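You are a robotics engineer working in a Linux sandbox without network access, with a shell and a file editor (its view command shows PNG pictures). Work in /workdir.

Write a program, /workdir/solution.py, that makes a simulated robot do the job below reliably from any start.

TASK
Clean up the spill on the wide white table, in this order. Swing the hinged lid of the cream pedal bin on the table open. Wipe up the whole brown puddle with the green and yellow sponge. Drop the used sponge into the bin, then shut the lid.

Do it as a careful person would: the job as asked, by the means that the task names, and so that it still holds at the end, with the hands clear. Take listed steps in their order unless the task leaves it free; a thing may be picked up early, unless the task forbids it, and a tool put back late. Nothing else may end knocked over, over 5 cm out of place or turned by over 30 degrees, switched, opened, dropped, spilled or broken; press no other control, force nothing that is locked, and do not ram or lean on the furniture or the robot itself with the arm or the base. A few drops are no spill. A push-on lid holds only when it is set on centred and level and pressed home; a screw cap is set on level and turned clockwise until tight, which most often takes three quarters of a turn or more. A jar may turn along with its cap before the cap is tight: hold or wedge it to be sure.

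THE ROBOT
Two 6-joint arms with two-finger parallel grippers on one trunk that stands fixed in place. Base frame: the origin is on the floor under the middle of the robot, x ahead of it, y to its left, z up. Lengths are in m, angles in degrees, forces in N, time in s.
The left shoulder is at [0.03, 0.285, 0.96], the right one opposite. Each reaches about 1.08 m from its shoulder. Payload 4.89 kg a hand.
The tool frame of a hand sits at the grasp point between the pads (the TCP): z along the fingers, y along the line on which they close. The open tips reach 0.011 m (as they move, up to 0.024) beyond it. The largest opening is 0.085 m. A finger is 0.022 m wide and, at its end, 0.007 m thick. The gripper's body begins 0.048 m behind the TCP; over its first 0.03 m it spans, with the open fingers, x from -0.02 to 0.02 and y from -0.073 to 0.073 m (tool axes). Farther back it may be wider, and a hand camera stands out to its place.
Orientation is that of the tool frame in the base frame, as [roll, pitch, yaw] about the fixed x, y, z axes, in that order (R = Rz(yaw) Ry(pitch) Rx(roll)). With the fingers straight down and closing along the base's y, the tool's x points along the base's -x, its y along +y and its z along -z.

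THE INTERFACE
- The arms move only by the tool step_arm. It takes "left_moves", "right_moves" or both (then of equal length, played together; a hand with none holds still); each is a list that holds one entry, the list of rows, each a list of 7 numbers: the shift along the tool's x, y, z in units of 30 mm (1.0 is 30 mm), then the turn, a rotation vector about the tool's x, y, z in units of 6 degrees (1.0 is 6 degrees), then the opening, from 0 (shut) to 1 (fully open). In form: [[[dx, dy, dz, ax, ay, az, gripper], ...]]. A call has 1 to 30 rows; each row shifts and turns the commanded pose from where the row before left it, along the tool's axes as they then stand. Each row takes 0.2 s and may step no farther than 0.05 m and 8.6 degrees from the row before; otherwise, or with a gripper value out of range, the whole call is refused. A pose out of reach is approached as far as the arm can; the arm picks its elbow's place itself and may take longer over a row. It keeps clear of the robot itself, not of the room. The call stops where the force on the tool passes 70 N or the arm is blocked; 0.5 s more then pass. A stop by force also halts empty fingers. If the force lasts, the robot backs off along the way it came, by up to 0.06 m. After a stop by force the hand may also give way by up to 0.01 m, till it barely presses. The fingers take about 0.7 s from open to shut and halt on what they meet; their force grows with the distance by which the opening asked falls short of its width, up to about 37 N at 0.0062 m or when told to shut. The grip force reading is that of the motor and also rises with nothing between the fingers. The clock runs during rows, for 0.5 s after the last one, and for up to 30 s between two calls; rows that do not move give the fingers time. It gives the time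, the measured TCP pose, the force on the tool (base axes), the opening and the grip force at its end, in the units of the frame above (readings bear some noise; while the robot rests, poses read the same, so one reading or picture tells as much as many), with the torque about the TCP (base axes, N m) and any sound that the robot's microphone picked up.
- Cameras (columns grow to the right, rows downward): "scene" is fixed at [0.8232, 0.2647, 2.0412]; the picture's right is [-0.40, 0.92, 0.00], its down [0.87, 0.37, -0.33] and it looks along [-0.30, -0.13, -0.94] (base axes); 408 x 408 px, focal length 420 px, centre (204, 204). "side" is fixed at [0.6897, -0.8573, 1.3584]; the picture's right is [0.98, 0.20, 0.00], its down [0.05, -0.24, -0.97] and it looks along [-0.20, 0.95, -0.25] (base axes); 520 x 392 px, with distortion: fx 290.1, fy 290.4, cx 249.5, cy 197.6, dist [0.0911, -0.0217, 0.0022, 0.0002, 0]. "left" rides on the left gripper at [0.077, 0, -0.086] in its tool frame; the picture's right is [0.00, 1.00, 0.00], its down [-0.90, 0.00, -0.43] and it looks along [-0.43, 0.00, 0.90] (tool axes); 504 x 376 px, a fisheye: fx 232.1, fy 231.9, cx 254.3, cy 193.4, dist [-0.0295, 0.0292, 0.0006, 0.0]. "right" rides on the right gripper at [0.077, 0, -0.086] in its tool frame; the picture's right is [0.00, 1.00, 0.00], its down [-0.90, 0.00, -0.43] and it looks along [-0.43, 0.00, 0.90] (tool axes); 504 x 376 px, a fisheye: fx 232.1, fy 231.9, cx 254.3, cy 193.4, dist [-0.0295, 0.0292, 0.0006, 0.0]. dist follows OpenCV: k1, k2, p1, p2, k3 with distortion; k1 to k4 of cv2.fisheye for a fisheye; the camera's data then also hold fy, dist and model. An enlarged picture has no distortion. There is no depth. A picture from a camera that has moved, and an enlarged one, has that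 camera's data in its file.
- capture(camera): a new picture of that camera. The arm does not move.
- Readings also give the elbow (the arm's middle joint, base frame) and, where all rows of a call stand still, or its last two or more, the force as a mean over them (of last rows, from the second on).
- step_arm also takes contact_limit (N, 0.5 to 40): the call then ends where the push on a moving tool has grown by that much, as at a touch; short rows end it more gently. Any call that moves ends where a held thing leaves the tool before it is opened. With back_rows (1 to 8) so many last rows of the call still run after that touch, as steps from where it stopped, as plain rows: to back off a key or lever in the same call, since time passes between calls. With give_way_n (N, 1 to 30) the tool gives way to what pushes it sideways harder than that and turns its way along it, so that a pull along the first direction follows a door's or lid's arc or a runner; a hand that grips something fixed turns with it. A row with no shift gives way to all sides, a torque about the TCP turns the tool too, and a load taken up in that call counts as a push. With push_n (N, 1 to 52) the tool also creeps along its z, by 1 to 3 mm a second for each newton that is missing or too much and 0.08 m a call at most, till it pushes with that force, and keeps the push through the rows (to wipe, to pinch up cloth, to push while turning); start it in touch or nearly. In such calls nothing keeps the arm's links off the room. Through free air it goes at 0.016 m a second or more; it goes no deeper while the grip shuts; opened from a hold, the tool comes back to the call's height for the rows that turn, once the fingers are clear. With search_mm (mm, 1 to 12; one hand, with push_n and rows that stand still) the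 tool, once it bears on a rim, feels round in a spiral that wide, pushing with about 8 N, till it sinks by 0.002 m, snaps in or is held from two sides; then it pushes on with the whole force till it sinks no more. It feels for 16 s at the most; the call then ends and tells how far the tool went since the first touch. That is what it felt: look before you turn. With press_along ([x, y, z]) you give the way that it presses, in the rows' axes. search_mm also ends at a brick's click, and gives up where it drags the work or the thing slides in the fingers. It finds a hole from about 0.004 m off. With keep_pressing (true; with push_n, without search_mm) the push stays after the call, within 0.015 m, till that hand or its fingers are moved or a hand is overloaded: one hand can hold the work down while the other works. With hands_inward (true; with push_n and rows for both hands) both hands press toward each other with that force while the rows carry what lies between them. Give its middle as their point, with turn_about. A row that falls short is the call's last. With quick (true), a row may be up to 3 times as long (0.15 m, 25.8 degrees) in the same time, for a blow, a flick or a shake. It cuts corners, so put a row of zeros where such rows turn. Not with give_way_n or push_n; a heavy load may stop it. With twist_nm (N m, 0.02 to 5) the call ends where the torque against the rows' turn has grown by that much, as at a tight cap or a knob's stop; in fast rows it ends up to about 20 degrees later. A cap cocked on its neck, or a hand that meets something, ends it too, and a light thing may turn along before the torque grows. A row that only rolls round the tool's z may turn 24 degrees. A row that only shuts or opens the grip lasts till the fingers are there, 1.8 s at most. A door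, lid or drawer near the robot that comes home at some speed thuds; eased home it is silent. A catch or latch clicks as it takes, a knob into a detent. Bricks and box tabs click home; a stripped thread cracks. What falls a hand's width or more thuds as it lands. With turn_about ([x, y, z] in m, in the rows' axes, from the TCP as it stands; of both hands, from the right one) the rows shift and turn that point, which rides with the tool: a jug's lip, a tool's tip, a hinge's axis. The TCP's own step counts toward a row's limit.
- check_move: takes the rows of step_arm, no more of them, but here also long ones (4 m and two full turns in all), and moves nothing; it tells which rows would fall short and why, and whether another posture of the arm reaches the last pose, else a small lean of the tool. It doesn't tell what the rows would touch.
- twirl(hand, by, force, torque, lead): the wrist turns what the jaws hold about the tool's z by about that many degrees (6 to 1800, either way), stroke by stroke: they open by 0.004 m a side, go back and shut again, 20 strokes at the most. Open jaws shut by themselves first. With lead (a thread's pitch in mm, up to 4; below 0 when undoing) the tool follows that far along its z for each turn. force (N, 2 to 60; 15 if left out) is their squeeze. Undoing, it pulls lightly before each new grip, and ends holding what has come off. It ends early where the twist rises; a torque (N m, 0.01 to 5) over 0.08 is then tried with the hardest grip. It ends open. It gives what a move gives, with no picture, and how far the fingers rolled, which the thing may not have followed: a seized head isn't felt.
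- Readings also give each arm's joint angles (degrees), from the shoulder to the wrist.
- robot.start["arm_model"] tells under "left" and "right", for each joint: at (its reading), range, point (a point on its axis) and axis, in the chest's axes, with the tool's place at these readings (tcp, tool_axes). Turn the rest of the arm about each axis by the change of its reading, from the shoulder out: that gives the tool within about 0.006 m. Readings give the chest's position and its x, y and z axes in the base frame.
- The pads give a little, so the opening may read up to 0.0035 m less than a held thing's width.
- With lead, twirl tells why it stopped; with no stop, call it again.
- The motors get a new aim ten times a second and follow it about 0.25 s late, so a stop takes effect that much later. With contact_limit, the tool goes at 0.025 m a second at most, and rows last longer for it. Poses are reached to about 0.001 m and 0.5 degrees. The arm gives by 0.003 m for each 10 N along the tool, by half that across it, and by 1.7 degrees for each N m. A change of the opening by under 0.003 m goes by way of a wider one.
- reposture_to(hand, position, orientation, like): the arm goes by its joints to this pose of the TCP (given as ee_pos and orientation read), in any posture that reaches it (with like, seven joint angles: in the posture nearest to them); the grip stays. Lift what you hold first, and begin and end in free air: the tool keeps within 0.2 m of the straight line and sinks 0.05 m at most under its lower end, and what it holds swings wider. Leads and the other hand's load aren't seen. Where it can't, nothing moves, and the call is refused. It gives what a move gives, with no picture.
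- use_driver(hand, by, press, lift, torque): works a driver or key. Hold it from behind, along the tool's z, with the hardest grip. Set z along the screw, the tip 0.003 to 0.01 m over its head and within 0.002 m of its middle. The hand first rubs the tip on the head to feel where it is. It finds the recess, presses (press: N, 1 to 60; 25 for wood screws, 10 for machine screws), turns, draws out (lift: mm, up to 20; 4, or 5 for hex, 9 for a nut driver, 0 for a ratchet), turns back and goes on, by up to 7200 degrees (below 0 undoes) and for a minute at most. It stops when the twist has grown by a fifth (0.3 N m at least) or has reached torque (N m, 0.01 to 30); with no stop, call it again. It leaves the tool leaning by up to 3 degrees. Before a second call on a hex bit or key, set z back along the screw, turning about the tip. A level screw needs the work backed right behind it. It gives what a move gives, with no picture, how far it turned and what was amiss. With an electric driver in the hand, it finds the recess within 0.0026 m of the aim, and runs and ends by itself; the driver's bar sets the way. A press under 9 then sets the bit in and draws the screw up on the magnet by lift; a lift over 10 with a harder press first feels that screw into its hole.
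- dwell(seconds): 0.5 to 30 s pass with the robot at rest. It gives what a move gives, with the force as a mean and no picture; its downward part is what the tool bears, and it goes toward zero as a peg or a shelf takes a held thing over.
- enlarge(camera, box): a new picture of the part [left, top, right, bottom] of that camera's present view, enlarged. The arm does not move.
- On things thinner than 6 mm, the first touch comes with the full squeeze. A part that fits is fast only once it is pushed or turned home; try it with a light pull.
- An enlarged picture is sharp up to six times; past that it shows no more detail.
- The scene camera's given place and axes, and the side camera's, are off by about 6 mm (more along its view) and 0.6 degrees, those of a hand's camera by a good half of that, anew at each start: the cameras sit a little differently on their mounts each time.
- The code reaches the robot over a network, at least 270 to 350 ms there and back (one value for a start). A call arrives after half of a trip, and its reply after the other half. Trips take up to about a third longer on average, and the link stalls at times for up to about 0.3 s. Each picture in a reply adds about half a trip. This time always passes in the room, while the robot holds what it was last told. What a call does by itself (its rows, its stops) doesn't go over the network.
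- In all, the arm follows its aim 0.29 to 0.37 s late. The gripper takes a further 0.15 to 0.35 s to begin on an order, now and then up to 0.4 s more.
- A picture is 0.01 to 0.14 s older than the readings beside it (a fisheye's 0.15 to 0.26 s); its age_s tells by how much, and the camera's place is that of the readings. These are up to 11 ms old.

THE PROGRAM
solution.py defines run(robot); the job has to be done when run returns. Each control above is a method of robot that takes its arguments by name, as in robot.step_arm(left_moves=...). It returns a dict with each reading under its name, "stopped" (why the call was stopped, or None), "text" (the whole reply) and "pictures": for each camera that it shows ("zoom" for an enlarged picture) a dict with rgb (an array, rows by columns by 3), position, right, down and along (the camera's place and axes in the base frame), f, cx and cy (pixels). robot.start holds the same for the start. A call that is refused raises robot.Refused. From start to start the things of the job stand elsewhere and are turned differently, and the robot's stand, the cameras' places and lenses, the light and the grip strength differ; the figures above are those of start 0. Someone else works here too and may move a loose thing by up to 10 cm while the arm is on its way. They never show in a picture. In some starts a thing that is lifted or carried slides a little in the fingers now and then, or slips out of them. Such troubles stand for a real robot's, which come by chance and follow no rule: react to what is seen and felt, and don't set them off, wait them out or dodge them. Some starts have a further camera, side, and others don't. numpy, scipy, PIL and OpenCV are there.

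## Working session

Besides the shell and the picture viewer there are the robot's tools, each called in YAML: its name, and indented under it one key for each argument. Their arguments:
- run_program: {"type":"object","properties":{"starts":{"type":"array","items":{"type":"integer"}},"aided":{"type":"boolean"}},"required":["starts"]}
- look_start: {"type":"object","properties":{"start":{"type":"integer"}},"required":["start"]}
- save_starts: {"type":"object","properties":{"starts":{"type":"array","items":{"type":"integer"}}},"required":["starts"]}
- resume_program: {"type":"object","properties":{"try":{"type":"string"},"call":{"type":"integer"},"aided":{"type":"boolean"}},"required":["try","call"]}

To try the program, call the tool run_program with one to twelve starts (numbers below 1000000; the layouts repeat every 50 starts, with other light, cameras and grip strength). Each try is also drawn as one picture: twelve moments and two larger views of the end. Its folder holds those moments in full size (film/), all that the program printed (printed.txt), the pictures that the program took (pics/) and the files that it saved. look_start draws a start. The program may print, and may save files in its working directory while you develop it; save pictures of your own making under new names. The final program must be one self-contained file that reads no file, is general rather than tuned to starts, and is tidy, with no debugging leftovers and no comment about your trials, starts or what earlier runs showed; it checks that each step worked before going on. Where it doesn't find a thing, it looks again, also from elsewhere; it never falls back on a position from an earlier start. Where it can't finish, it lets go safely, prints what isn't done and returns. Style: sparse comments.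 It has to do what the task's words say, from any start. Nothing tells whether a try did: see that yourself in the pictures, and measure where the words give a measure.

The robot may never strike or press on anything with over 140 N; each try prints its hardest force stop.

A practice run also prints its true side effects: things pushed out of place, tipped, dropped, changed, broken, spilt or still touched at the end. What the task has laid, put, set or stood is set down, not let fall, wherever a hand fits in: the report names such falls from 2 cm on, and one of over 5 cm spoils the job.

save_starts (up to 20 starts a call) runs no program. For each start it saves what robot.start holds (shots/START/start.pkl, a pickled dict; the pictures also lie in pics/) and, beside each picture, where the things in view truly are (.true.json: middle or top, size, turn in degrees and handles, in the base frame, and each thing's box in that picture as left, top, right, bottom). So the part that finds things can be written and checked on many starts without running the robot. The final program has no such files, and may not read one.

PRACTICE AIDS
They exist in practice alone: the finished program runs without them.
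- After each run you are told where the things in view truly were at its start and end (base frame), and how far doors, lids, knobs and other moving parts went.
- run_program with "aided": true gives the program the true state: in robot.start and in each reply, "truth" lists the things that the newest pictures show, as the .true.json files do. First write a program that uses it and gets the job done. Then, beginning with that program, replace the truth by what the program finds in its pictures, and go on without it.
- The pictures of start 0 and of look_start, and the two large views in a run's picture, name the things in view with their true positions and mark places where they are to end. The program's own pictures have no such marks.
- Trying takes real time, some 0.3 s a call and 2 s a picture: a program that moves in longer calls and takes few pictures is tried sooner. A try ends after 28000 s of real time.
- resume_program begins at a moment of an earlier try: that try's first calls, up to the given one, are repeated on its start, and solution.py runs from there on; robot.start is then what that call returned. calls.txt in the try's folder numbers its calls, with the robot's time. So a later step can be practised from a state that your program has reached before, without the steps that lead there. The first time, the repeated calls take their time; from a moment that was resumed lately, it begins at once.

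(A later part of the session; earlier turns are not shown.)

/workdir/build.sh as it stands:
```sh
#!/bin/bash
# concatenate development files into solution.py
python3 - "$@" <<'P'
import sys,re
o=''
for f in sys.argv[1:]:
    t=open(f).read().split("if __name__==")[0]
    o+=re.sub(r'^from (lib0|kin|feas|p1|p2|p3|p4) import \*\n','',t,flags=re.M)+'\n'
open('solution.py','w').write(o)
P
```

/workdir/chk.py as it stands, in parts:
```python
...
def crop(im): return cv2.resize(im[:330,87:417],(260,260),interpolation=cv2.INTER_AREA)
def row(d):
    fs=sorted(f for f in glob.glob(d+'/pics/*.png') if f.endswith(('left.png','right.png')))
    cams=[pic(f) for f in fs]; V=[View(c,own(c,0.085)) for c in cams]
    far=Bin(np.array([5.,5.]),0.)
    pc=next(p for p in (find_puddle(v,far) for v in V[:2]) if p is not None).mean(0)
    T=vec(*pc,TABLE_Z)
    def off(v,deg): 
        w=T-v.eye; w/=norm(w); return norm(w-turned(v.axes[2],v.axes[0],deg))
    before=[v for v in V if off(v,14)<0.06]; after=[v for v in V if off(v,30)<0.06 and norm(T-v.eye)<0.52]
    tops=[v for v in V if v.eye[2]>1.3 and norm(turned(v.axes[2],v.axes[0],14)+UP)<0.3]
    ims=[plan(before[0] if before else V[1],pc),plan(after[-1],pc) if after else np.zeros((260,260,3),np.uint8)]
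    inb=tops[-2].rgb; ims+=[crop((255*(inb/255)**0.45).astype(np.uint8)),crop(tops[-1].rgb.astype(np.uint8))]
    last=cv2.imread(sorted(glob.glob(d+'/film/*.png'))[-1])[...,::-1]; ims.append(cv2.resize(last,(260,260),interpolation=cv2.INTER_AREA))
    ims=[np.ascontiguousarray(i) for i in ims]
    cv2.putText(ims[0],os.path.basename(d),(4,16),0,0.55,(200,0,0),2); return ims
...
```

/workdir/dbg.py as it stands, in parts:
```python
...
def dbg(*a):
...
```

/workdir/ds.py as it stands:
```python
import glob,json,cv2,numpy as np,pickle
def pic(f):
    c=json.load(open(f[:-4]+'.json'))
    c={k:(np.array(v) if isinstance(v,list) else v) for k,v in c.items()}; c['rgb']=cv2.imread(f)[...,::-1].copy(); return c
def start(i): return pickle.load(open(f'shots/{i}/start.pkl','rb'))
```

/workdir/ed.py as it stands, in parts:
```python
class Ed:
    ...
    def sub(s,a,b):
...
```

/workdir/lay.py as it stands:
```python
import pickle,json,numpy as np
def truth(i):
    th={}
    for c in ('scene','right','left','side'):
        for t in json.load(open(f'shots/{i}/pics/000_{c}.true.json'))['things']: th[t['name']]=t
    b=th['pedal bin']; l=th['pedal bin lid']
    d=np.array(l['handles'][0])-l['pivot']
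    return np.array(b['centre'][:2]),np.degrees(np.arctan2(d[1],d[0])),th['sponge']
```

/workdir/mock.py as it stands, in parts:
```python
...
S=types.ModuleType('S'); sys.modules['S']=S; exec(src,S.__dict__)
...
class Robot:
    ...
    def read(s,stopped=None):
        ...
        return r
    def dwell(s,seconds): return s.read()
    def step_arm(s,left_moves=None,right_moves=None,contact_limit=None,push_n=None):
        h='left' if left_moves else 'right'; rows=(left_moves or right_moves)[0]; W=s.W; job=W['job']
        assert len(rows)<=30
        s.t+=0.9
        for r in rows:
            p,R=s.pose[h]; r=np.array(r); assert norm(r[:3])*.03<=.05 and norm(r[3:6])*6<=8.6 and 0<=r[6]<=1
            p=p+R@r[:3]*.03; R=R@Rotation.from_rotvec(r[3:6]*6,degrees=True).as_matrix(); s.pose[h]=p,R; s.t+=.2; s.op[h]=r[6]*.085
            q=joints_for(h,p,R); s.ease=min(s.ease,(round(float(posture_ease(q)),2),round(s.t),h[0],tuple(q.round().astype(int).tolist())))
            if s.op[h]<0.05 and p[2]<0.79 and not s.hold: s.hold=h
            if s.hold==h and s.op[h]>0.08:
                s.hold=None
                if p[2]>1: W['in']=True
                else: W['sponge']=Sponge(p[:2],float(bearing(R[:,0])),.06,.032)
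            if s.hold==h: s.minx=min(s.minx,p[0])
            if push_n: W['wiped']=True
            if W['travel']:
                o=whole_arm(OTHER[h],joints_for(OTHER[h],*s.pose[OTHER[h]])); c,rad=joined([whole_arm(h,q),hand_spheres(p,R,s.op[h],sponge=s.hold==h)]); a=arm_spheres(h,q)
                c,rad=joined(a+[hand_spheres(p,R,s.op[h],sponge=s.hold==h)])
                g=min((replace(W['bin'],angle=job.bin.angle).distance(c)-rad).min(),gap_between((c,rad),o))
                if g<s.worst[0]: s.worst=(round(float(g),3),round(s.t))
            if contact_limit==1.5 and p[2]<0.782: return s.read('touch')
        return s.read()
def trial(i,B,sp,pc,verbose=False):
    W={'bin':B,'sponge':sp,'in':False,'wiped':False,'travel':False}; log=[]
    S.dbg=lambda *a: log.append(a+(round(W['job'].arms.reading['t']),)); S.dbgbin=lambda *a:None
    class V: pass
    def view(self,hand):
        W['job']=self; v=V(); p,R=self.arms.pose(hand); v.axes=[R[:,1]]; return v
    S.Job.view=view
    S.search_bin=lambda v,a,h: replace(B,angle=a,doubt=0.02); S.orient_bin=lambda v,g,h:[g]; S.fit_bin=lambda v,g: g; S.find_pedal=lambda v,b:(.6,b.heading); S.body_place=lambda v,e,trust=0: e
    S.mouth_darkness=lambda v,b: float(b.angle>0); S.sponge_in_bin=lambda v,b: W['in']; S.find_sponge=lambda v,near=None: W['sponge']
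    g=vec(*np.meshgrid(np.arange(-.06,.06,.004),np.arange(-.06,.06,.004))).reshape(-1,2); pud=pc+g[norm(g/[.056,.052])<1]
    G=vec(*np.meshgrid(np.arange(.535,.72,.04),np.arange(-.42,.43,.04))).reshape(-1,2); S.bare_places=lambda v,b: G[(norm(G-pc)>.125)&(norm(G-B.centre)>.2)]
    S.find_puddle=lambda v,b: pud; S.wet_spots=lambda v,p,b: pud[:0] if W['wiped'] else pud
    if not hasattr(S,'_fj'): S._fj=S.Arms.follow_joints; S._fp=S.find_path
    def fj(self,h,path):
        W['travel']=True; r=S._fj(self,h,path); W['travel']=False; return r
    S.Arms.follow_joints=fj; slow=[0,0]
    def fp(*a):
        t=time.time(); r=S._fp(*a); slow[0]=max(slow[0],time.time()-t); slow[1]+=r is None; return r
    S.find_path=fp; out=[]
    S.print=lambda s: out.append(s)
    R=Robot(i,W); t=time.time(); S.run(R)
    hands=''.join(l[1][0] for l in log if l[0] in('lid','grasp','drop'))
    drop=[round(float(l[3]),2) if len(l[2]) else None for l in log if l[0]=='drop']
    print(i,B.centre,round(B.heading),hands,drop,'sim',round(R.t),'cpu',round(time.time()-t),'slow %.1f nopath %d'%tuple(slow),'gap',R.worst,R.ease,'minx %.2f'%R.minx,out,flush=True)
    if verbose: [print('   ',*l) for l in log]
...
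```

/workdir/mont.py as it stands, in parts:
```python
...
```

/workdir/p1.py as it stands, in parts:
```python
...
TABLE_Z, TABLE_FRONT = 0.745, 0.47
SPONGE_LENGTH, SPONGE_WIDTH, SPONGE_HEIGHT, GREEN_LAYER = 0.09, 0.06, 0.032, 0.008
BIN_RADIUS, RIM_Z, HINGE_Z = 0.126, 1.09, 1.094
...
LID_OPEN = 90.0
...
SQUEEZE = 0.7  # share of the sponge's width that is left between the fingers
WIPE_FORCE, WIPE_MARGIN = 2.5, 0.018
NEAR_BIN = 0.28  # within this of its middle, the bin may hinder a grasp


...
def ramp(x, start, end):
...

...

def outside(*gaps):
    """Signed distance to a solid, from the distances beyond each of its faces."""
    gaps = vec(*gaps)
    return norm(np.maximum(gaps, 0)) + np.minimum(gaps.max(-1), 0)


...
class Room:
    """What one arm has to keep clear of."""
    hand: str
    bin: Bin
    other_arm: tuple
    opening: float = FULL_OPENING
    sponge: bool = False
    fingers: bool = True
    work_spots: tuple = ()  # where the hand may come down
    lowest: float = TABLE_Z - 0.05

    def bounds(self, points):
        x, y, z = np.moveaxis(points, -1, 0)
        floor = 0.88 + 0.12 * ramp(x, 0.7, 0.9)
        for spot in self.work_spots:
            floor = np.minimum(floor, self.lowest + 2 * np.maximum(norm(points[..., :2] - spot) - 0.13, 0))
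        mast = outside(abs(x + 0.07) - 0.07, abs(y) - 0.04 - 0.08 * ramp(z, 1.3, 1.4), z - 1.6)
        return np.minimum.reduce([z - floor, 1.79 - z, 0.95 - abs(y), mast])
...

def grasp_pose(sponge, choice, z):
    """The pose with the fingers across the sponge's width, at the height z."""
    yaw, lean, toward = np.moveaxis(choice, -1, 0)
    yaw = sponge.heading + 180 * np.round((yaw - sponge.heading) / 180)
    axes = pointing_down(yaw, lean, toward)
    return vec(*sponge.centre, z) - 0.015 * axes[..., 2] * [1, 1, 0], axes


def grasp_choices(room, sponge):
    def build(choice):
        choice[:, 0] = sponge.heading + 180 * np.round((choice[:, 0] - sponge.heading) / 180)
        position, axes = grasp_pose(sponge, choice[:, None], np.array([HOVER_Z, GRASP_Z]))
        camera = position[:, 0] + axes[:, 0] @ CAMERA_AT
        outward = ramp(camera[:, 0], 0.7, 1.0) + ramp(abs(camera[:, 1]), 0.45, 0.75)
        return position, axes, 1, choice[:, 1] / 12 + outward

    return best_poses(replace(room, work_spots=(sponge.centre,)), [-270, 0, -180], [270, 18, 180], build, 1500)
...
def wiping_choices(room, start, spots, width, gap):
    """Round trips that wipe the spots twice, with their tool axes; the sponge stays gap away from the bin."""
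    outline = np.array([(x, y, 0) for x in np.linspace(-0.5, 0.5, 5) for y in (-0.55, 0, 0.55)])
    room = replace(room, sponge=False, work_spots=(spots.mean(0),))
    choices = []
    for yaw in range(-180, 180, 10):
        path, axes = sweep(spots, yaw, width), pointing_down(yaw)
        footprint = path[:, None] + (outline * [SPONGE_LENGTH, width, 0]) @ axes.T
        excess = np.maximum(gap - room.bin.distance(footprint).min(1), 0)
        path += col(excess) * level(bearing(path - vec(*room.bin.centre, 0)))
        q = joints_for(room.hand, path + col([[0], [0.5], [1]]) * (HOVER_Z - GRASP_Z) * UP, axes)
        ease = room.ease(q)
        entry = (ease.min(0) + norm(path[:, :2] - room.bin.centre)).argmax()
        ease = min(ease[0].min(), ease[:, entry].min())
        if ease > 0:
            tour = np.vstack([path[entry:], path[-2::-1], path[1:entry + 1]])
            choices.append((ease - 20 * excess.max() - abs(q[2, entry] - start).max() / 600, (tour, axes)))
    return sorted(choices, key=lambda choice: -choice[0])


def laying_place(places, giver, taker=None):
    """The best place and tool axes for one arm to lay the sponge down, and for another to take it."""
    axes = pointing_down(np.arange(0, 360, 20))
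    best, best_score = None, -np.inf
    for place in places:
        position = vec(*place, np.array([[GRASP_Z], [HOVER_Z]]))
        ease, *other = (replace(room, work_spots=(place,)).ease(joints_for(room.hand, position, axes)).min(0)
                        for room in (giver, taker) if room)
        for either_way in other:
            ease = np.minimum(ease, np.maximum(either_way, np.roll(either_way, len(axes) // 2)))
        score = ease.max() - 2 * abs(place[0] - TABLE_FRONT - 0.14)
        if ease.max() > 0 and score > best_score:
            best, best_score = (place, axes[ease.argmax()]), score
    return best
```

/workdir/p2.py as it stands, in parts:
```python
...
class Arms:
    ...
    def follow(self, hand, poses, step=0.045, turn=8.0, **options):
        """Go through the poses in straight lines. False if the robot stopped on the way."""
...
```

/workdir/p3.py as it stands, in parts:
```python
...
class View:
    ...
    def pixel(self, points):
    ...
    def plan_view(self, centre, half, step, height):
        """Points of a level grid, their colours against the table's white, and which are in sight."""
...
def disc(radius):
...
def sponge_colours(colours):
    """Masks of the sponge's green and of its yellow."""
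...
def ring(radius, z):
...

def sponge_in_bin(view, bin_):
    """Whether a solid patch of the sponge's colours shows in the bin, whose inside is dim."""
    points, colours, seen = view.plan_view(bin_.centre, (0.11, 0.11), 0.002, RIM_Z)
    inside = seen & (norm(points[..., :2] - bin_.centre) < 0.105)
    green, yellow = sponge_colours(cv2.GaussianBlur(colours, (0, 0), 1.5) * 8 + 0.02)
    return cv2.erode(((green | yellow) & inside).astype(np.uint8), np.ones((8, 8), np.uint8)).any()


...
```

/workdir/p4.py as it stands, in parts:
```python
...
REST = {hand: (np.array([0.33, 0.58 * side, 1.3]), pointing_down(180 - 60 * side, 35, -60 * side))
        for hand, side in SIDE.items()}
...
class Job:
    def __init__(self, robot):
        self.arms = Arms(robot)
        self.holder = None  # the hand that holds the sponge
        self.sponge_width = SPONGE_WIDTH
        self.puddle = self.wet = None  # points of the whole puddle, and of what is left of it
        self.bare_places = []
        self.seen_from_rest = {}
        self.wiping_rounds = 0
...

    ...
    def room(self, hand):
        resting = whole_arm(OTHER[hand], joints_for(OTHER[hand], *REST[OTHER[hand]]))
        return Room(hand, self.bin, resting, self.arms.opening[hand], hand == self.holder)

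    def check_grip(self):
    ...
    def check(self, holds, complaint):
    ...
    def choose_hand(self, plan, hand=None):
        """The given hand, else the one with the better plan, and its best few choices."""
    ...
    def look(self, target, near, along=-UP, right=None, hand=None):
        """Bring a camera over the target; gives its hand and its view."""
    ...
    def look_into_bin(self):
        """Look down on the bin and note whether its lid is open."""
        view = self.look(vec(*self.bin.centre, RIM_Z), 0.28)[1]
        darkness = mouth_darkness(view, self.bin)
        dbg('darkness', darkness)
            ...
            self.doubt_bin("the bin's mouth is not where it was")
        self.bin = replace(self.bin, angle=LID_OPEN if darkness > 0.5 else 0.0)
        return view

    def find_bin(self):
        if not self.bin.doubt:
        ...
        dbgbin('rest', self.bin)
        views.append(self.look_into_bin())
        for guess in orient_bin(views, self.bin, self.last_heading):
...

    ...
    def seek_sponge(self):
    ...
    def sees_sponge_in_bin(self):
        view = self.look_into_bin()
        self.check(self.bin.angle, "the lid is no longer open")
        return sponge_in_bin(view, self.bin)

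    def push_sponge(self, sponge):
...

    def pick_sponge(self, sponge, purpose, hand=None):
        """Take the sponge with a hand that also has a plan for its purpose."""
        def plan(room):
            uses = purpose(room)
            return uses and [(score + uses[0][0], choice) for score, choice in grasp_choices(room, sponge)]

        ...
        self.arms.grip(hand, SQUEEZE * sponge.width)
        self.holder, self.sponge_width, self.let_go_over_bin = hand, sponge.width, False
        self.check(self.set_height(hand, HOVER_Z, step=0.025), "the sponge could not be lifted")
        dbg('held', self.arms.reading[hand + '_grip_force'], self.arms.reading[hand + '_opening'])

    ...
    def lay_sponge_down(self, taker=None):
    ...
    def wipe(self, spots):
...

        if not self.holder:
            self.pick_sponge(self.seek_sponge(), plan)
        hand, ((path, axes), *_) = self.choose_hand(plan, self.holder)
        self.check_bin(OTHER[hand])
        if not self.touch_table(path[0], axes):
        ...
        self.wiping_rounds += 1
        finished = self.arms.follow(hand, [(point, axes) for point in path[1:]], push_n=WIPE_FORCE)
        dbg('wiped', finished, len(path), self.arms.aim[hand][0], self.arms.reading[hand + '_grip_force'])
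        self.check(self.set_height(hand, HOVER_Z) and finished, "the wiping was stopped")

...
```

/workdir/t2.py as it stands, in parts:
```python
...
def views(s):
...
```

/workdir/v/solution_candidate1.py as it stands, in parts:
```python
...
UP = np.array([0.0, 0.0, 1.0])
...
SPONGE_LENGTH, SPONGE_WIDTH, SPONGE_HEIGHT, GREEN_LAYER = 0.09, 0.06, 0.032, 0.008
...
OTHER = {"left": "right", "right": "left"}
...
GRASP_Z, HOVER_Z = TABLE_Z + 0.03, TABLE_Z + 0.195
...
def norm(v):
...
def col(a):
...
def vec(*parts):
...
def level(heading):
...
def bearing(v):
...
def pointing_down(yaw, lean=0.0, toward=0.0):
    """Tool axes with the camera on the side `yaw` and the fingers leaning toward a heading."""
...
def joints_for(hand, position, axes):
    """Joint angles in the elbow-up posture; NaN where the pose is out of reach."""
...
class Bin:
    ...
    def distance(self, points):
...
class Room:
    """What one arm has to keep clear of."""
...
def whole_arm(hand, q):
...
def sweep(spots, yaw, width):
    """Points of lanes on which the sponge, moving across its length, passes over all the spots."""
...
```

View /workdir/v/m.png

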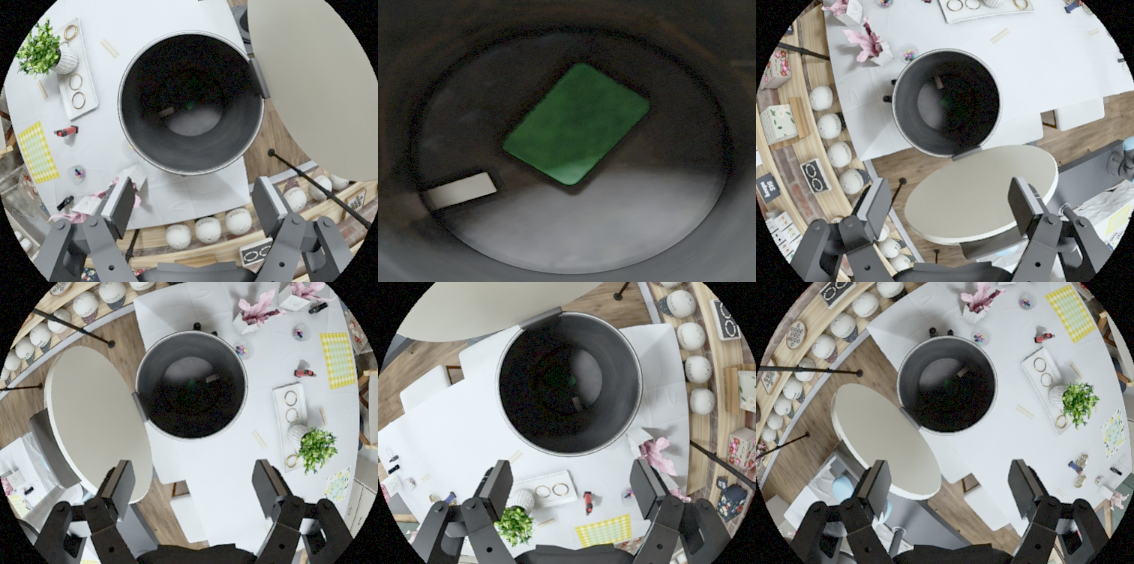

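```bash
cd /workdir; cat runs/034_start45/pics/100_zoom.json | tr -d '\n ' ; echo; python3 - <<'E'
from t3 import *
im=cv2.imread('runs/034_start45/pics/100_zoom.png')[...,::-1].astype(float)
print(im[200:230,250:280].mean((0,1)),im[200:230,250:280].std((0,1)), im[400:430,250:280].mean((0,1)), im[30:60,250:280].mean((0,1)), im.max())
E
cat > t35.py <<'E'
from p4 import *
np.set_printoptions(precision=2,suppress=True,linewidth=200)
g=vec(*np.meshgrid(np.arange(-.06,.06,.004),np.arange(-.06,.06,.004))).reshape(-1,2); g=g[norm(g/[.056,.052])<1]
def room(hand,B):
    return Room(hand,B,whole_arm(OTHER[hand],joints_for(OTHER[hand],*REST[OTHER[hand]])),0.042,True)
def best(room,spots,pitch,width=.06,gap=0.002):
    outline = np.array([(x, y, 0) for x in np.linspace(-0.5, 0.5, 5) for y in (-0.55, 0, 0.55)])
    room = replace(room, sponge=False, work_spots=(spots.mean(0),)); out=[]
    for yaw in range(-180, 180, 10):
        path, flat = sweep(spots, yaw, width), pointing_down(yaw); axes=pointing_down(yaw,pitch,yaw+180)
        footprint = path[:, None] + (outline * [SPONGE_LENGTH, width, 0]) @ flat.T
        excess = np.maximum(gap - room.bin.distance(footprint).min(1), 0)
        path += col(excess) * level(bearing(path - vec(*room.bin.centre, 0)))
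        path -= 0.015*axes[:,2]*[1,1,0]
        q = joints_for(room.hand, path + col([[0], [0.5], [1]]) * (HOVER_Z - GRASP_Z) * UP, axes)
        ease = room.ease(q)
        entry = (ease.min(0) + norm(path[:, :2] - room.bin.centre)).argmax()
        out.append((round(float(min(ease[0].min(), ease[:, entry].min())),2),yaw,round(float(excess.max()),3)))
    return max(out)
pc=np.array([.66,-.075])
for gap in (0.18,0.203,0.225):
  for b in (80,95,115):
    for th in (180,90,0):
        B=Bin(pc+gap*level(b)[:2],th,90.)
        print(gap,b,th,[best(room('right',B),pc+g,p) for p in (0,5,10,15,20)],best(room('left',B),pc+g,15))
E
python3 t35.py
```

```text
{"position":[0.6254,0.4795,1.3706],"right":[-0.9555,0.2951,0.0031],"down":[0.2868,0.9257,0.2467],"along":[0.0699,0.2367,-0.9691],"f":1047.0,"cx":258.5,"cy":541.8,"age_s":0.242}
[ 2.889 10.753  3.414] [0.85  1.513 0.829] [66.124 67.279 70.026] [1.713 1.694 1.284] 101.0
0.18 80 180 [(-0.76, -90, 0.009), (-0.17, -90, 0.009), (0.16, -90, 0.009), (0.44, -90, 0.009), (0.45, -90, 0.009)] (-2.25, -20, 0.01)
0.18 80 90 [(-1.21, -90, 0.009), (-0.43, -90, 0.009), (0.16, -90, 0.009), (0.44, -90, 0.009), (0.45, -90, 0.009)] (-2.25, -20, 0.01)
0.18 80 0 [(-0.76, -90, 0.009), (-0.17, -90, 0.009), (0.16, -90, 0.009), (0.44, -90, 0.009), (0.45, -90, 0.009)] (-2.32, 170, 0.009)
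0.18 95 180 [(-0.68, -90, 0.01), (-0.08, -90, 0.01), (0.25, -90, 0.01), (0.53, -90, 0.01), (0.54, -90, 0.01)] (-2.19, 20, 0.009)
0.18 95 90 [(-1.13, -90, 0.01), (-0.35, -90, 0.01), (0.25, -90, 0.01), (0.53, -90, 0.01), (0.54, -90, 0.01)] (-2.19, 20, 0.009)
0.18 95 0 [(-0.68, -90, 0.01), (-0.08, -90, 0.01), (0.25, -90, 0.01), (0.53, -90, 0.01), (0.54, -90, 0.01)] (-2.23, 20, 0.009)
0.18 115 180 [(-0.92, -70, 0.009), (-0.31, -70, 0.009), (0.02, -70, 0.009), (0.34, -70, 0.009), (0.36, -70, 0.009)] (-2.17, -130, 0.01)
0.18 115 90 [(-1.32, -60, 0.009), (-0.57, -60, 0.009), (0.02, -70, 0.009), (0.34, -70, 0.009), (0.36, -70, 0.009)] (-2.17, -130, 0.01)
0.18 115 0 [(-0.92, -70, 0.009), (-0.31, -70, 0.009), (0.02, -70, 0.009), (0.34, -70, 0.009), (0.36, -70, 0.009)] (-2.28, 160, 0.01)
0.203 80 180 [(-0.22, -100, 0.0), (0.38, -100, 0.0), (0.71, -100, 0.0), (1.0, -90, 0.0), (1.0, -90, 0.0)] (-2.25, -10, 0.004)
0.203 80 90 [(-0.66, -90, 0.0), (0.14, -90, 0.0), (0.71, -100, 0.0), (1.0, -90, 0.0), (1.0, -90, 0.0)] (-2.25, -10, 0.004)
0.203 80 0 [(-0.22, -100, 0.0), (0.38, -100, 0.0), (0.71, -100, 0.0), (1.0, -90, 0.0), (1.0, -90, 0.0)] (-2.32, 160, 0.008)
0.203 95 180 [(-0.16, -90, 0.0), (0.44, -90, 0.0), (0.77, -90, 0.0), (1.0, -80, 0.0), (1.0, -80, 0.0)] (-2.16, 30, 0.009)
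0.203 95 90 [(-0.58, -90, 0.0), (0.22, -90, 0.0), (0.77, -90, 0.0), (1.0, -80, 0.0), (1.0, -80, 0.0)] (-2.16, 30, 0.009)
0.203 95 0 [(-0.16, -90, 0.0), (0.44, -90, 0.0), (0.77, -90, 0.0), (1.0, -80, 0.0), (1.0, -80, 0.0)] (-2.33, 70, 0.01)
0.203 115 180 [(-0.29, -70, 0.0), (0.31, -70, 0.0), (0.64, -60, 0.0), (0.97, -70, 0.0), (0.99, -70, 0.0)] (-2.14, -150, 0.006)
0.203 115 90 [(-0.66, -50, 0.005), (-0.05, -60, 0.0), (0.64, -70, 0.0), (0.97, -70, 0.0), (0.99, -70, 0.0)] (-2.14, -150, 0.006)
0.203 115 0 [(-0.29, -70, 0.0), (0.31, -70, 0.0), (0.64, -60, 0.0), (0.97, -70, 0.0), (0.99, -70, 0.0)] (-2.2, 150, 0.009)
0.225 80 180 [(0.51, -100, 0.0), (1.0, -90, 0.0), (1.0, -80, 0.0), (1.0, -80, 0.0), (1.0, -80, 0.0)] (-2.3, 10, 0.0)
0.225 80 90 [(0.05, -90, 0.0), (0.86, -90, 0.0), (1.0, -80, 0.0), (1.0, -80, 0.0), (1.0, -80, 0.0)] (-2.3, 10, 0.0)
0.225 80 0 [(0.51, -100, 0.0), (1.0, -90, 0.0), (1.0, -80, 0.0), (1.0, -80, 0.0), (1.0, -80, 0.0)] (-2.31, 140, 0.008)
0.225 95 180 [(0.57, -90, 0.0), (1.0, -80, 0.0), (1.0, -70, 0.0), (1.0, -60, 0.0), (1.0, -60, 0.0)] (-2.17, 40, 0.009)
0.225 95 90 [(0.13, -90, 0.0), (0.94, -90, 0.0), (1.0, -70, 0.0), (1.0, -60, 0.0), (1.0, -60, 0.0)] (-2.17, 40, 0.009)
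0.225 95 0 [(0.57, -90, 0.0), (1.0, -80, 0.0), (1.0, -70, 0.0), (1.0, -60, 0.0), (1.0, -60, 0.0)] (-2.33, 70, 0.0)
0.225 115 180 [(0.44, -70, 0.0), (1.0, -70, 0.0), (1.0, -50, 0.0), (1.0, -40, 0.0), (1.0, -40, 0.0)] (-2.17, -170, 0.0)
0.225 115 90 [(-0.03, -60, 0.0), (0.65, -70, 0.0), (1.0, -60, 0.0), (1.0, -40, 0.0), (1.0, -40, 0.0)] (-2.17, -170, 0.0)
0.225 115 0 [(0.44, -70, 0.0), (1.0, -70, 0.0), (1.0, -50, 0.0), (1.0, -40, 0.0), (1.0, -40, 0.0)] (-2.3, 70, 0.009)
```

```bash
cd /workdir; mkdir -p v/bak1; cp p1.py p2.py p3.py p4.py v/bak1/; cat ed.py; python3 - <<'E'
from ed import Ed
with Ed('p1.py') as e:
    e.sub('''WIPE_FORCE, WIPE_MARGIN = 2.5, 0.018
''','''WIPE_FORCE, WIPE_MARGIN = 2.5, 0.018
WALL_PITCH = 15.0  # lean of the hand that keeps the wrist off the bin when wiping along its wall
''')
    e.sub('''def outside(*gaps):''','''def pitched(yaw, pitch):
    """Tool axes with the fingers leaning away from the camera's side."""
    return pointing_down(yaw, pitch, np.add(yaw, 180))


def outside(*gaps):''')
    e.sub('''    sponge: bool = False
    fingers: bool = True
''','''    sponge: bool = False
    pitch: float = 0.0  # of the hand when the sponge lies flat
    fingers: bool = True
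''')
    e.sub('''def grasp_pose(sponge, choice, z):
    """The pose with the fingers across the sponge's width, at the height z."""
    yaw, lean, toward = np.moveaxis(choice, -1, 0)
    yaw = sponge.heading + 180 * np.round((yaw - sponge.heading) / 180)
    axes = pointing_down(yaw, lean, toward)
    return vec(*sponge.centre, z) - 0.015 * axes[..., 2] * [1, 1, 0], axes
''','''def centred_on(points, axes):
    """Tool positions at the height of the points, with the pads' middle right under them."""
    return points - 0.015 * axes[..., 2] * [1, 1, 0]


def grasp_pose(sponge, choice, z):
    """The pose with the fingers across the sponge's width, at the height z."""
    yaw, lean, toward = np.moveaxis(choice, -1, 0)
    yaw = sponge.heading + 180 * np.round((yaw - sponge.heading) / 180)
    axes = pointing_down(yaw, lean, toward)
    return centred_on(vec(*sponge.centre, z), axes), axes
''')
    e.sub('''        return position, axes, 1, choice[:, 1] / 12 + outward
''','''        askew = norm(axes[:, 0, :, 2] - pitched(choice[:, 0], room.pitch)[..., 2])
        return position, axes, 1, 5 * askew + outward
''')
    e.sub('''        path, axes = sweep(spots, yaw, width), pointing_down(yaw)
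        footprint = path[:, None] + (outline * [SPONGE_LENGTH, width, 0]) @ axes.T
        excess = np.maximum(gap - room.bin.distance(footprint).min(1), 0)
        path += col(excess) * level(bearing(path - vec(*room.bin.centre, 0)))
''','''        path, axes = sweep(spots, yaw, width), pitched(yaw, room.pitch)
        footprint = path[:, None] + (outline * [SPONGE_LENGTH, width, 0]) @ pointing_down(yaw).T
        excess = np.maximum(gap - room.bin.distance(footprint).min(1), 0)
        path = centred_on(path + col(excess) * level(bearing(path - vec(*room.bin.centre, 0))), axes)
''')
    e.sub('''    axes = pointing_down(np.arange(0, 360, 20))
    best, best_score = None, -np.inf
    for place in places:
        position = vec(*place, np.array([[GRASP_Z], [HOVER_Z]]))
        ease, *other = (replace(room, work_spots=(place,)).ease(joints_for(room.hand, position, axes)).min(0)
                        for room in (giver, taker) if room)
        for either_way in other:
            ease = np.minimum(ease, np.maximum(either_way, np.roll(either_way, len(axes) // 2)))
        score = ease.max() - 2 * abs(place[0] - TABLE_FRONT - 0.14)
        if ease.max() > 0 and score > best_score:
            best, best_score = (place, axes[ease.argmax()]), score
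    return best''','''    yaws = np.arange(0, 360, 20)

    def ease_at(place, room):
        q = joints_for(room.hand, vec(*place, np.array([[GRASP_Z], [HOVER_Z]])), pitched(yaws, room.pitch))
        return replace(room, work_spots=(place,)).ease(q).min(0)

    best, best_score = None, -np.inf
    for place in places:
        ease = ease_at(place, giver)
        if taker:
            either_way = ease_at(place, taker)
            ease = np.minimum(ease, np.maximum(either_way, np.roll(either_way, len(yaws) // 2)))
        score = ease.max() - 2 * abs(place[0] - TABLE_FRONT - 0.14)
        if ease.max() > 0 and score > best_score:
            best, best_score = (place, pitched(yaws[ease.argmax()], giver.pitch)), score
    return best''')
with Ed('p4.py') as e:
    e.sub('''        self.sponge_width = SPONGE_WIDTH
''','''        self.sponge_width, self.pitch = SPONGE_WIDTH, 0.0
''')
    e.sub('''        return Room(hand, self.bin, resting, self.arms.opening[hand], hand == self.holder)
''','''        room = Room(hand, self.bin, resting, self.arms.opening[hand])
        return replace(room, sponge=True, pitch=self.pitch) if hand == self.holder else room
''')
    e.sub('''    def pick_sponge(self, sponge, purpose, hand=None):
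        """Take the sponge with a hand that also has a plan for its purpose."""
        def plan(room):
            uses = purpose(room)
''','''    def pick_sponge(self, sponge, purpose, hand=None, pitch=0.0):
        """Take the sponge, at about that pitch, with a hand that also has a plan for its purpose."""
        def plan(room):
            room = replace(room, pitch=pitch)
            uses = purpose(room)
''')
    e.sub('''        self.holder, self.sponge_width, self.let_go_over_bin = hand, sponge.width, False
''','''        self.holder, self.sponge_width, self.let_go_over_bin = hand, sponge.width, False
        self.pitch = -np.degrees(np.arcsin(self.arms.aim[hand][1][2, 0]))
''')
    e.sub('''            self.pick_sponge(self.seek_sponge(), plan)
        hand, ((path, axes), *_) = self.choose_hand(plan, self.holder)
''','''            pitch = WALL_PITCH * ramp(norm(spots - self.bin.centre).min() - BIN_RADIUS, 0.07, 0.04)
            self.pick_sponge(self.seek_sponge(), plan, pitch=pitch)
        try:
            hand, ((path, axes), *_) = self.choose_hand(plan, self.holder)
        except NoWay:
            self.lay_sponge_down()  # to take it anew at a better pitch
            raise
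''')
    e.sub('''        finished = self.arms.follow(hand, [(point, axes) for point in path[1:]], push_n=WIPE_FORCE)
''','''        finished = self.arms.follow(hand, [(point, axes) for point in path[1:]],
                                    push_n=WIPE_FORCE, press_along=(-UP @ axes).tolist())
''')
    e.sub('''        dbg('held', self.arms.reading[hand + '_grip_force'], self.arms.reading[hand + '_opening'])''','''        dbg('held', self.arms.reading[hand + '_grip_force'], self.arms.reading[hand + '_opening'], pitch, self.pitch)''')
    e.sub('''        """Look down on the bin and note whether its lid is open."""
        view = self.look(vec(*self.bin.centre, RIM_Z), 0.28)[1]
''','''        """Look down on the bin and note whether its lid is open; gives the hand and its view."""
        hand, view = self.look(vec(*self.bin.centre, RIM_Z), 0.28)
''')
    e.sub('''        self.bin = replace(self.bin, angle=LID_OPEN if darkness > 0.5 else 0.0)
        return view
''','''        self.bin = replace(self.bin, angle=LID_OPEN if darkness > 0.5 else 0.0)
        return hand, view
''')
    e.sub('''        views.append(self.look_into_bin())''','''        views.append(self.look_into_bin()[1])''')
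    e.sub('''        view = self.look_into_bin()
        self.check(self.bin.angle, "the lid is no longer open")
        return sponge_in_bin(view, self.bin)
''','''        """Look at an enlarged picture, which is exposed for the bin's dim inside."""
        hand, view = self.look_into_bin()
        self.check(self.bin.angle, "the lid is no longer open")
        zoom = self.arms.robot.enlarge(camera=hand, box=box_in_mouth(view, self.bin))["pictures"]["zoom"]
        return shows_sponge(zoom["rgb"], view.white)
''')
with Ed('p3.py') as e:
    e.sub('''def sponge_in_bin(view, bin_):
    """Whether a solid patch of the sponge's colours shows in the bin, whose inside is dim."""
    points, colours, seen = view.plan_view(bin_.centre, (0.11, 0.11), 0.002, RIM_Z)
    inside = seen & (norm(points[..., :2] - bin_.centre) < 0.105)
    green, yellow = sponge_colours(cv2.GaussianBlur(colours, (0, 0), 1.5) * 8 + 0.02)
    return cv2.erode(((green | yellow) & inside).astype(np.uint8), np.ones((8, 8), np.uint8)).any()
''','''def box_in_mouth(view, bin_):
    """The largest square of the picture that lies inside the bin's mouth: left, top, right, bottom."""
    rim = view.pixel(vec(*bin_.centre, 0) + ring(0.108, RIM_Z))
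    middle = rim.mean(0)
    half = abs(rim - middle).max(1).min()
    return [int(round(edge)) for edge in (*(middle - half), *(middle + half))]


def shows_sponge(rgb, white):
    """Whether a dim picture holds a solid patch of the sponge's colours."""
    small = cv2.resize(np.float32(rgb), (100, 100), interpolation=cv2.INTER_AREA)
    green, yellow = sponge_colours(small / white * 8 + 0.02)
    return cv2.erode(np.uint8(green | yellow), disc(2), borderValue=0).any()
''')
with Ed('mock.py') as e:
    e.sub("contact_limit=None,push_n=None)","contact_limit=None,push_n=None,press_along=None)")
    e.sub("    def dwell(s,seconds): return s.read()\n","    def dwell(s,seconds): return s.read()\n    def enlarge(s,camera,box): return {'pictures':{'zoom':{'rgb':0}}}\n")
    e.sub("S.sponge_in_bin=lambda v,b: W['in']","S.shows_sponge=lambda v,b: W['in']; S.box_in_mouth=lambda v,b:0")
    e.sub("v.axes=[R[:,1]]","v.axes=[R[:,1]]; v.white=0")
    e.sub("    print(i,B.centre,round(B.heading),hands,drop,","    print(i,B.centre,round(B.heading),hands,drop,'pitch',[(round(float(l[3])),round(float(l[4]))) for l in log if l[0]=='held'],")
E
python3 mock.py "[46,48]" & python3 mock.py "[3,27]"; wait
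```

```text
class Ed:
    def __init__(s,f): s.f=f; s.t=open(f).read()
    def sub(s,a,b):
        assert s.t.count(a)==1,(s.t.count(a),a)
        s.t=s.t.replace(a,b); return s
    def __enter__(s): return s
    def __exit__(s,e,*a):
        if e is None: open(s.f,'w').write(s.t)
46 [0.644 0.128] 180 lrrr [0.99] pitch [(15, 15)] sim 170 cpu 33 slow 0.6 nopath 0 gap (0.03, 47) (0.92, 56, 'l', (34, 40, 35, 75, 97, -64)) minx 0.61 ['All done.']
3 [0.657 0.206] -79 rrrr [0.94] pitch [(5, 5)] sim 203 cpu 33 slow 0.6 nopath 0 gap (0.03, 54) (0.78, 66, 'l', (6, -12, 77, 80, 98, -155)) minx 0.55 ['All done.']
27 [0.63  0.106] -84 rrrr [1.0] pitch [(4, 4)] sim 160 cpu 36 slow 0.7 nopath 0 gap (0.03, 56) (0.8, 7, 'l', (21, 8, 32, 38, 89, 19)) minx 0.61 ['All done.']
48 [0.619 0.093] -164 lrrr [1.0] pitch [(11, 11)] sim 164 cpu 37 slow 0.8 nopath 0 gap (0.03, 30) (0.96, 131, 'r', (15, 37, 36, 113, 40, 122)) minx 0.53 ['All done.']
```

```bash
cd /workdir; cat > e12.py <<'E'
QUIET = ('grasp', 'drop', 'darkness', 'seen', 'swung', 'lid', 'puddle')
_open = Job.open_lid
def _open2(self):
    _open(self)
    if self.sees_sponge_in_bin(): print('FALSE POSITIVE')
Job.open_lid = _open2
E
./build.sh p1.py p2.py p3.py dbg.py p4.py e12.py
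```

```text
(no output)
```

run_program:
  starts: [46,45,40,48,3]
  aided: true

```text
start 46: the program ran to its end; ended at 243 s after 73 calls; force stops 0; side effects: none; picture: runs/035_start46/film.png
truly, at the start (base frame, m): pedal bin lid middle [0.643, 0.128, 1.108], turned to -0.0 degrees (shut 0.0, open 94.0); sponge middle [0.645, -0.405, 0.761]; pedal bin middle [0.644, 0.128, 0.917], turned -90.0 degrees
truly, at the end (base frame, m): pedal bin lid middle [0.643, 0.128, 1.108], turned to -0.0 degrees (shut 0.0, open 94.0); sponge middle [0.642, 0.123, 0.785]; pedal bin middle [0.644, 0.128, 0.917], turned -90.0 degrees
truly, parts that move: pedal bin lid turns from 0 (shut) to 94 (open) degrees: -0 at the start, -0 to 90 on the way, -0 at the end; pedal turns from 0 (shut) to 6 (open) degrees: -0 at the start, -0 to -0 on the way, -0 at the end; jet lighter trigger slides from 0 (shut) to 2 (open) mm: -0 at the start, -0 to -0 on the way, -0 at the end; ultraviolet torch button slides from 0 (shut) to 2 (open) mm: -0 at the start, -0 to -0 on the way, -0 at the end
41 mean [ 2.8 -1.1] -1.0 0.0 0.64
127 held 6.1 0.0435 15.0 15.031750283340301
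143 touch True [ 0.713 -0.105  0.782]
160 wiped True 73 [ 0.713 -0.104  0.78 ] 6.8
167 wet 0
178     #55 heard: thud
178     #55 TRUE sponge [0.648 0.129 1.087] [0.642 0.123 0.785]
All done.

start 45: the program ran to its end; ended at 290 s after 89 calls; force stops 0; side effects: none; picture: runs/035_start45/film.png
truly, at the start (base frame, m): pedal bin lid middle [0.626, 0.48, 1.108], turned to -0.0 degrees (shut 0.0, open 94.0); sponge middle [0.702, -0.405, 0.761]; pedal bin middle [0.625, 0.48, 0.917], turned 95.0 degrees
truly, at the end (base frame, m): pedal bin lid middle [0.626, 0.48, 1.108], turned to -0.0 degrees (shut 0.0, open 94.0); sponge middle [0.605, 0.439, 0.785]; pedal bin middle [0.625, 0.48, 0.917], turned 95.0 degrees
truly, parts that move: pedal bin lid turns from 0 (shut) to 94 (open) degrees: -0 at the start, -0 to 89.9 on the way, -0 at the end; pedal turns from 0 (shut) to 6 (open) degrees: -0 at the start, -0 to -0 on the way, -0 at the end; ultraviolet torch button slides from 0 (shut) to 2 (open) mm: -0 at the start, -0 to -0 on the way, -0 at the end; jet lighter trigger slides from 0 (shut) to 2 (open) mm: -0 at the start, -0 to -0 on the way, -0 at the end
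42 mean [-1.7 -0.3] 0.5 0.0 0.76
129 held 6.3 0.0432 0.0 0.10000000000000002
139 touch True [ 0.71  -0.06   0.784]
156 wiped True 73 [ 0.71 -0.06  0.78] 7.7
161 wet 0
178 touch True [ 0.616 -0.221  0.784]
218 held 5.7 0.0432 0.0 0.2
234     #73 heard: thud
234     #73 TRUE sponge [0.624 0.48  1.1  ] [0.605 0.439 0.785]
All done.

start 40: the program ran to its end; ended at 298 s after 90 calls; force stops 0; side effects: none; picture: runs/035_start40/film.png
truly, at the start (base frame, m): pedal bin lid middle [0.598, 0.385, 1.108], turned to -0.0 degrees (shut 0.0, open 94.0); sponge middle [0.884, -0.288, 0.761]; pedal bin middle [0.598, 0.384, 0.917], turned -173.0 degrees
truly, at the end (base frame, m): pedal bin lid middle [0.598, 0.385, 1.108], turned to -0.0 degrees (shut 0.0, open 94.0); sponge middle [0.575, 0.408, 0.785]; pedal bin middle [0.598, 0.384, 0.917], turned -173.0 degrees
truly, parts that move: pedal bin lid turns from 0 (shut) to 94 (open) degrees: -0 at the start, -0 to 89.9 on the way, -0 at the end; pedal turns from 0 (shut) to 6 (open) degrees: -0 at the start, -0 to -0 on the way, -0 at the end; ultraviolet torch button slides from 0 (shut) to 2 (open) mm: -0 at the start, -0 to -0 on the way, -0 at the end; jet lighter trigger slides from 0 (shut) to 2 (open) mm: -0 at the start, -0 to -0 on the way, -0 at the end
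39 mean [ 0.3 -2.4] -0.4 0.0 0.67
123 held 5.8 0.0431 0.0 0.09999999999999999
133 touch True [ 0.675 -0.083  0.786]
149 wiped True 67 [ 0.674 -0.085  0.783] 6.8
154 wet 0
184 touch True [ 0.615 -0.219  0.786]
202 correct [-0.002 -0.001  0.006]
228 held 6.9 0.0429 0.0 2.4848083448933725e-17
244     #74 heard: thud
244     #74 TRUE sponge [0.605 0.378 1.09 ] [0.575 0.408 0.785]
All done.

start 48: the program ran to its end; ended at 237 s after 71 calls; force stops 0; side effects: none; picture: runs/035_start48/film.png
truly, at the start (base frame, m): pedal bin lid middle [0.618, 0.093, 1.108], turned to -0.0 degrees (shut 0.0, open 94.0); sponge middle [0.535, -0.283, 0.761]; pedal bin middle [0.619, 0.093, 0.917], turned -74.0 degrees
truly, at the end (base frame, m): pedal bin lid middle [0.618, 0.093, 1.108], turned to -0.0 degrees (shut 0.0, open 94.0); sponge middle [0.625, 0.061, 0.785]; pedal bin middle [0.619, 0.093, 0.917], turned -74.0 degrees
truly, parts that move: pedal bin lid turns from 0 (shut) to 94 (open) degrees: -0 at the start, -0 to 90.1 on the way, -0 at the end; pedal turns from 0 (shut) to 6 (open) degrees: -0 at the start, -0 to -0 on the way, -0 at the end; jet lighter trigger slides from 0 (shut) to 2 (open) mm: -0 at the start, -0 to -0 on the way, -0 at the end
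44 mean [ 3.  -0.2] 0.2 0.0 0.66
126 held 6.0 0.0418 14.427842521862255 14.7
130 correct [ 0.001  0.001 -0.006]
137 touch True [ 0.709 -0.161  0.785]
154 wiped True 73 [ 0.708 -0.159  0.783] 7.0
161 wet 0
177     #55 heard: thud
177     #55 TRUE sponge [0.62  0.094 1.088] [0.625 0.061 0.785]
All done.

start 3: the program ran to its end; ended at 282 s after 79 calls; force stops 0; side effects: none; picture: runs/035_start3/film.png
truly, at the start (base frame, m): pedal bin lid middle [0.657, 0.205, 1.108], turned to -0.0 degrees (shut 0.0, open 94.0); sponge middle [0.551, -0.443, 0.761]; pedal bin middle [0.657, 0.206, 0.917], turned 11.0 degrees
truly, at the end (base frame, m): pedal bin lid middle [0.657, 0.205, 1.108], turned to -0.0 degrees (shut 0.0, open 94.0); sponge middle [0.648, 0.19, 0.785]; pedal bin middle [0.657, 0.206, 0.917], turned 10.0 degrees
truly, parts that move: pedal bin lid turns from 0 (shut) to 94 (open) degrees: -0 at the start, -0 to 89.9 on the way, -0 at the end; pedal turns from 0 (shut) to 6 (open) degrees: -0 at the start, -0 to -0 on the way, -0 at the end; jet lighter trigger slides from 0 (shut) to 2 (open) mm: -0 at the start, -0 to -0 on the way, -0 at the end; ultraviolet torch button slides from 0 (shut) to 2 (open) mm: -0 at the start, -0 to -0 on the way, -0 at the end
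42 mean [0.1 2. ] 0.1 0.0 0.83
145 held 5.6 0.0438 4.982481984651079 4.980061750079351
161 touch True [ 0.714 -0.053  0.782]
180 wiped True 79 [ 0.713 -0.053  0.779] 6.7
186 wet 0
199     #58 heard: thud
199     #58 TRUE sponge [0.663 0.211 1.091] [0.648 0.19  0.785]
All done.
```

```bash
cd /workdir; python3 - <<'E'
from ed import Ed
with Ed('chk.py') as e:
    e.sub("after=[v for v in V if off(v,30)<0.06 and norm(T-v.eye)<0.52]","after=[v for v in V if off(v,30)<0.09 and norm(T-v.eye)<0.55]")
    e.sub("    inb=tops[-2].rgb; ims+=[crop((255*(inb/255)**0.45).astype(np.uint8)),","    inb=cv2.imread(sorted(glob.glob(d+'/pics/*zoom.png'))[-1])[...,::-1]; ims+=[cv2.resize((255*(inb/255)**0.45).astype(np.uint8),(260,260),interpolation=cv2.INTER_AREA),")
E
python3 chk.py runs/035_start{46,45,40,48,3}
```

```text
(no output)
```

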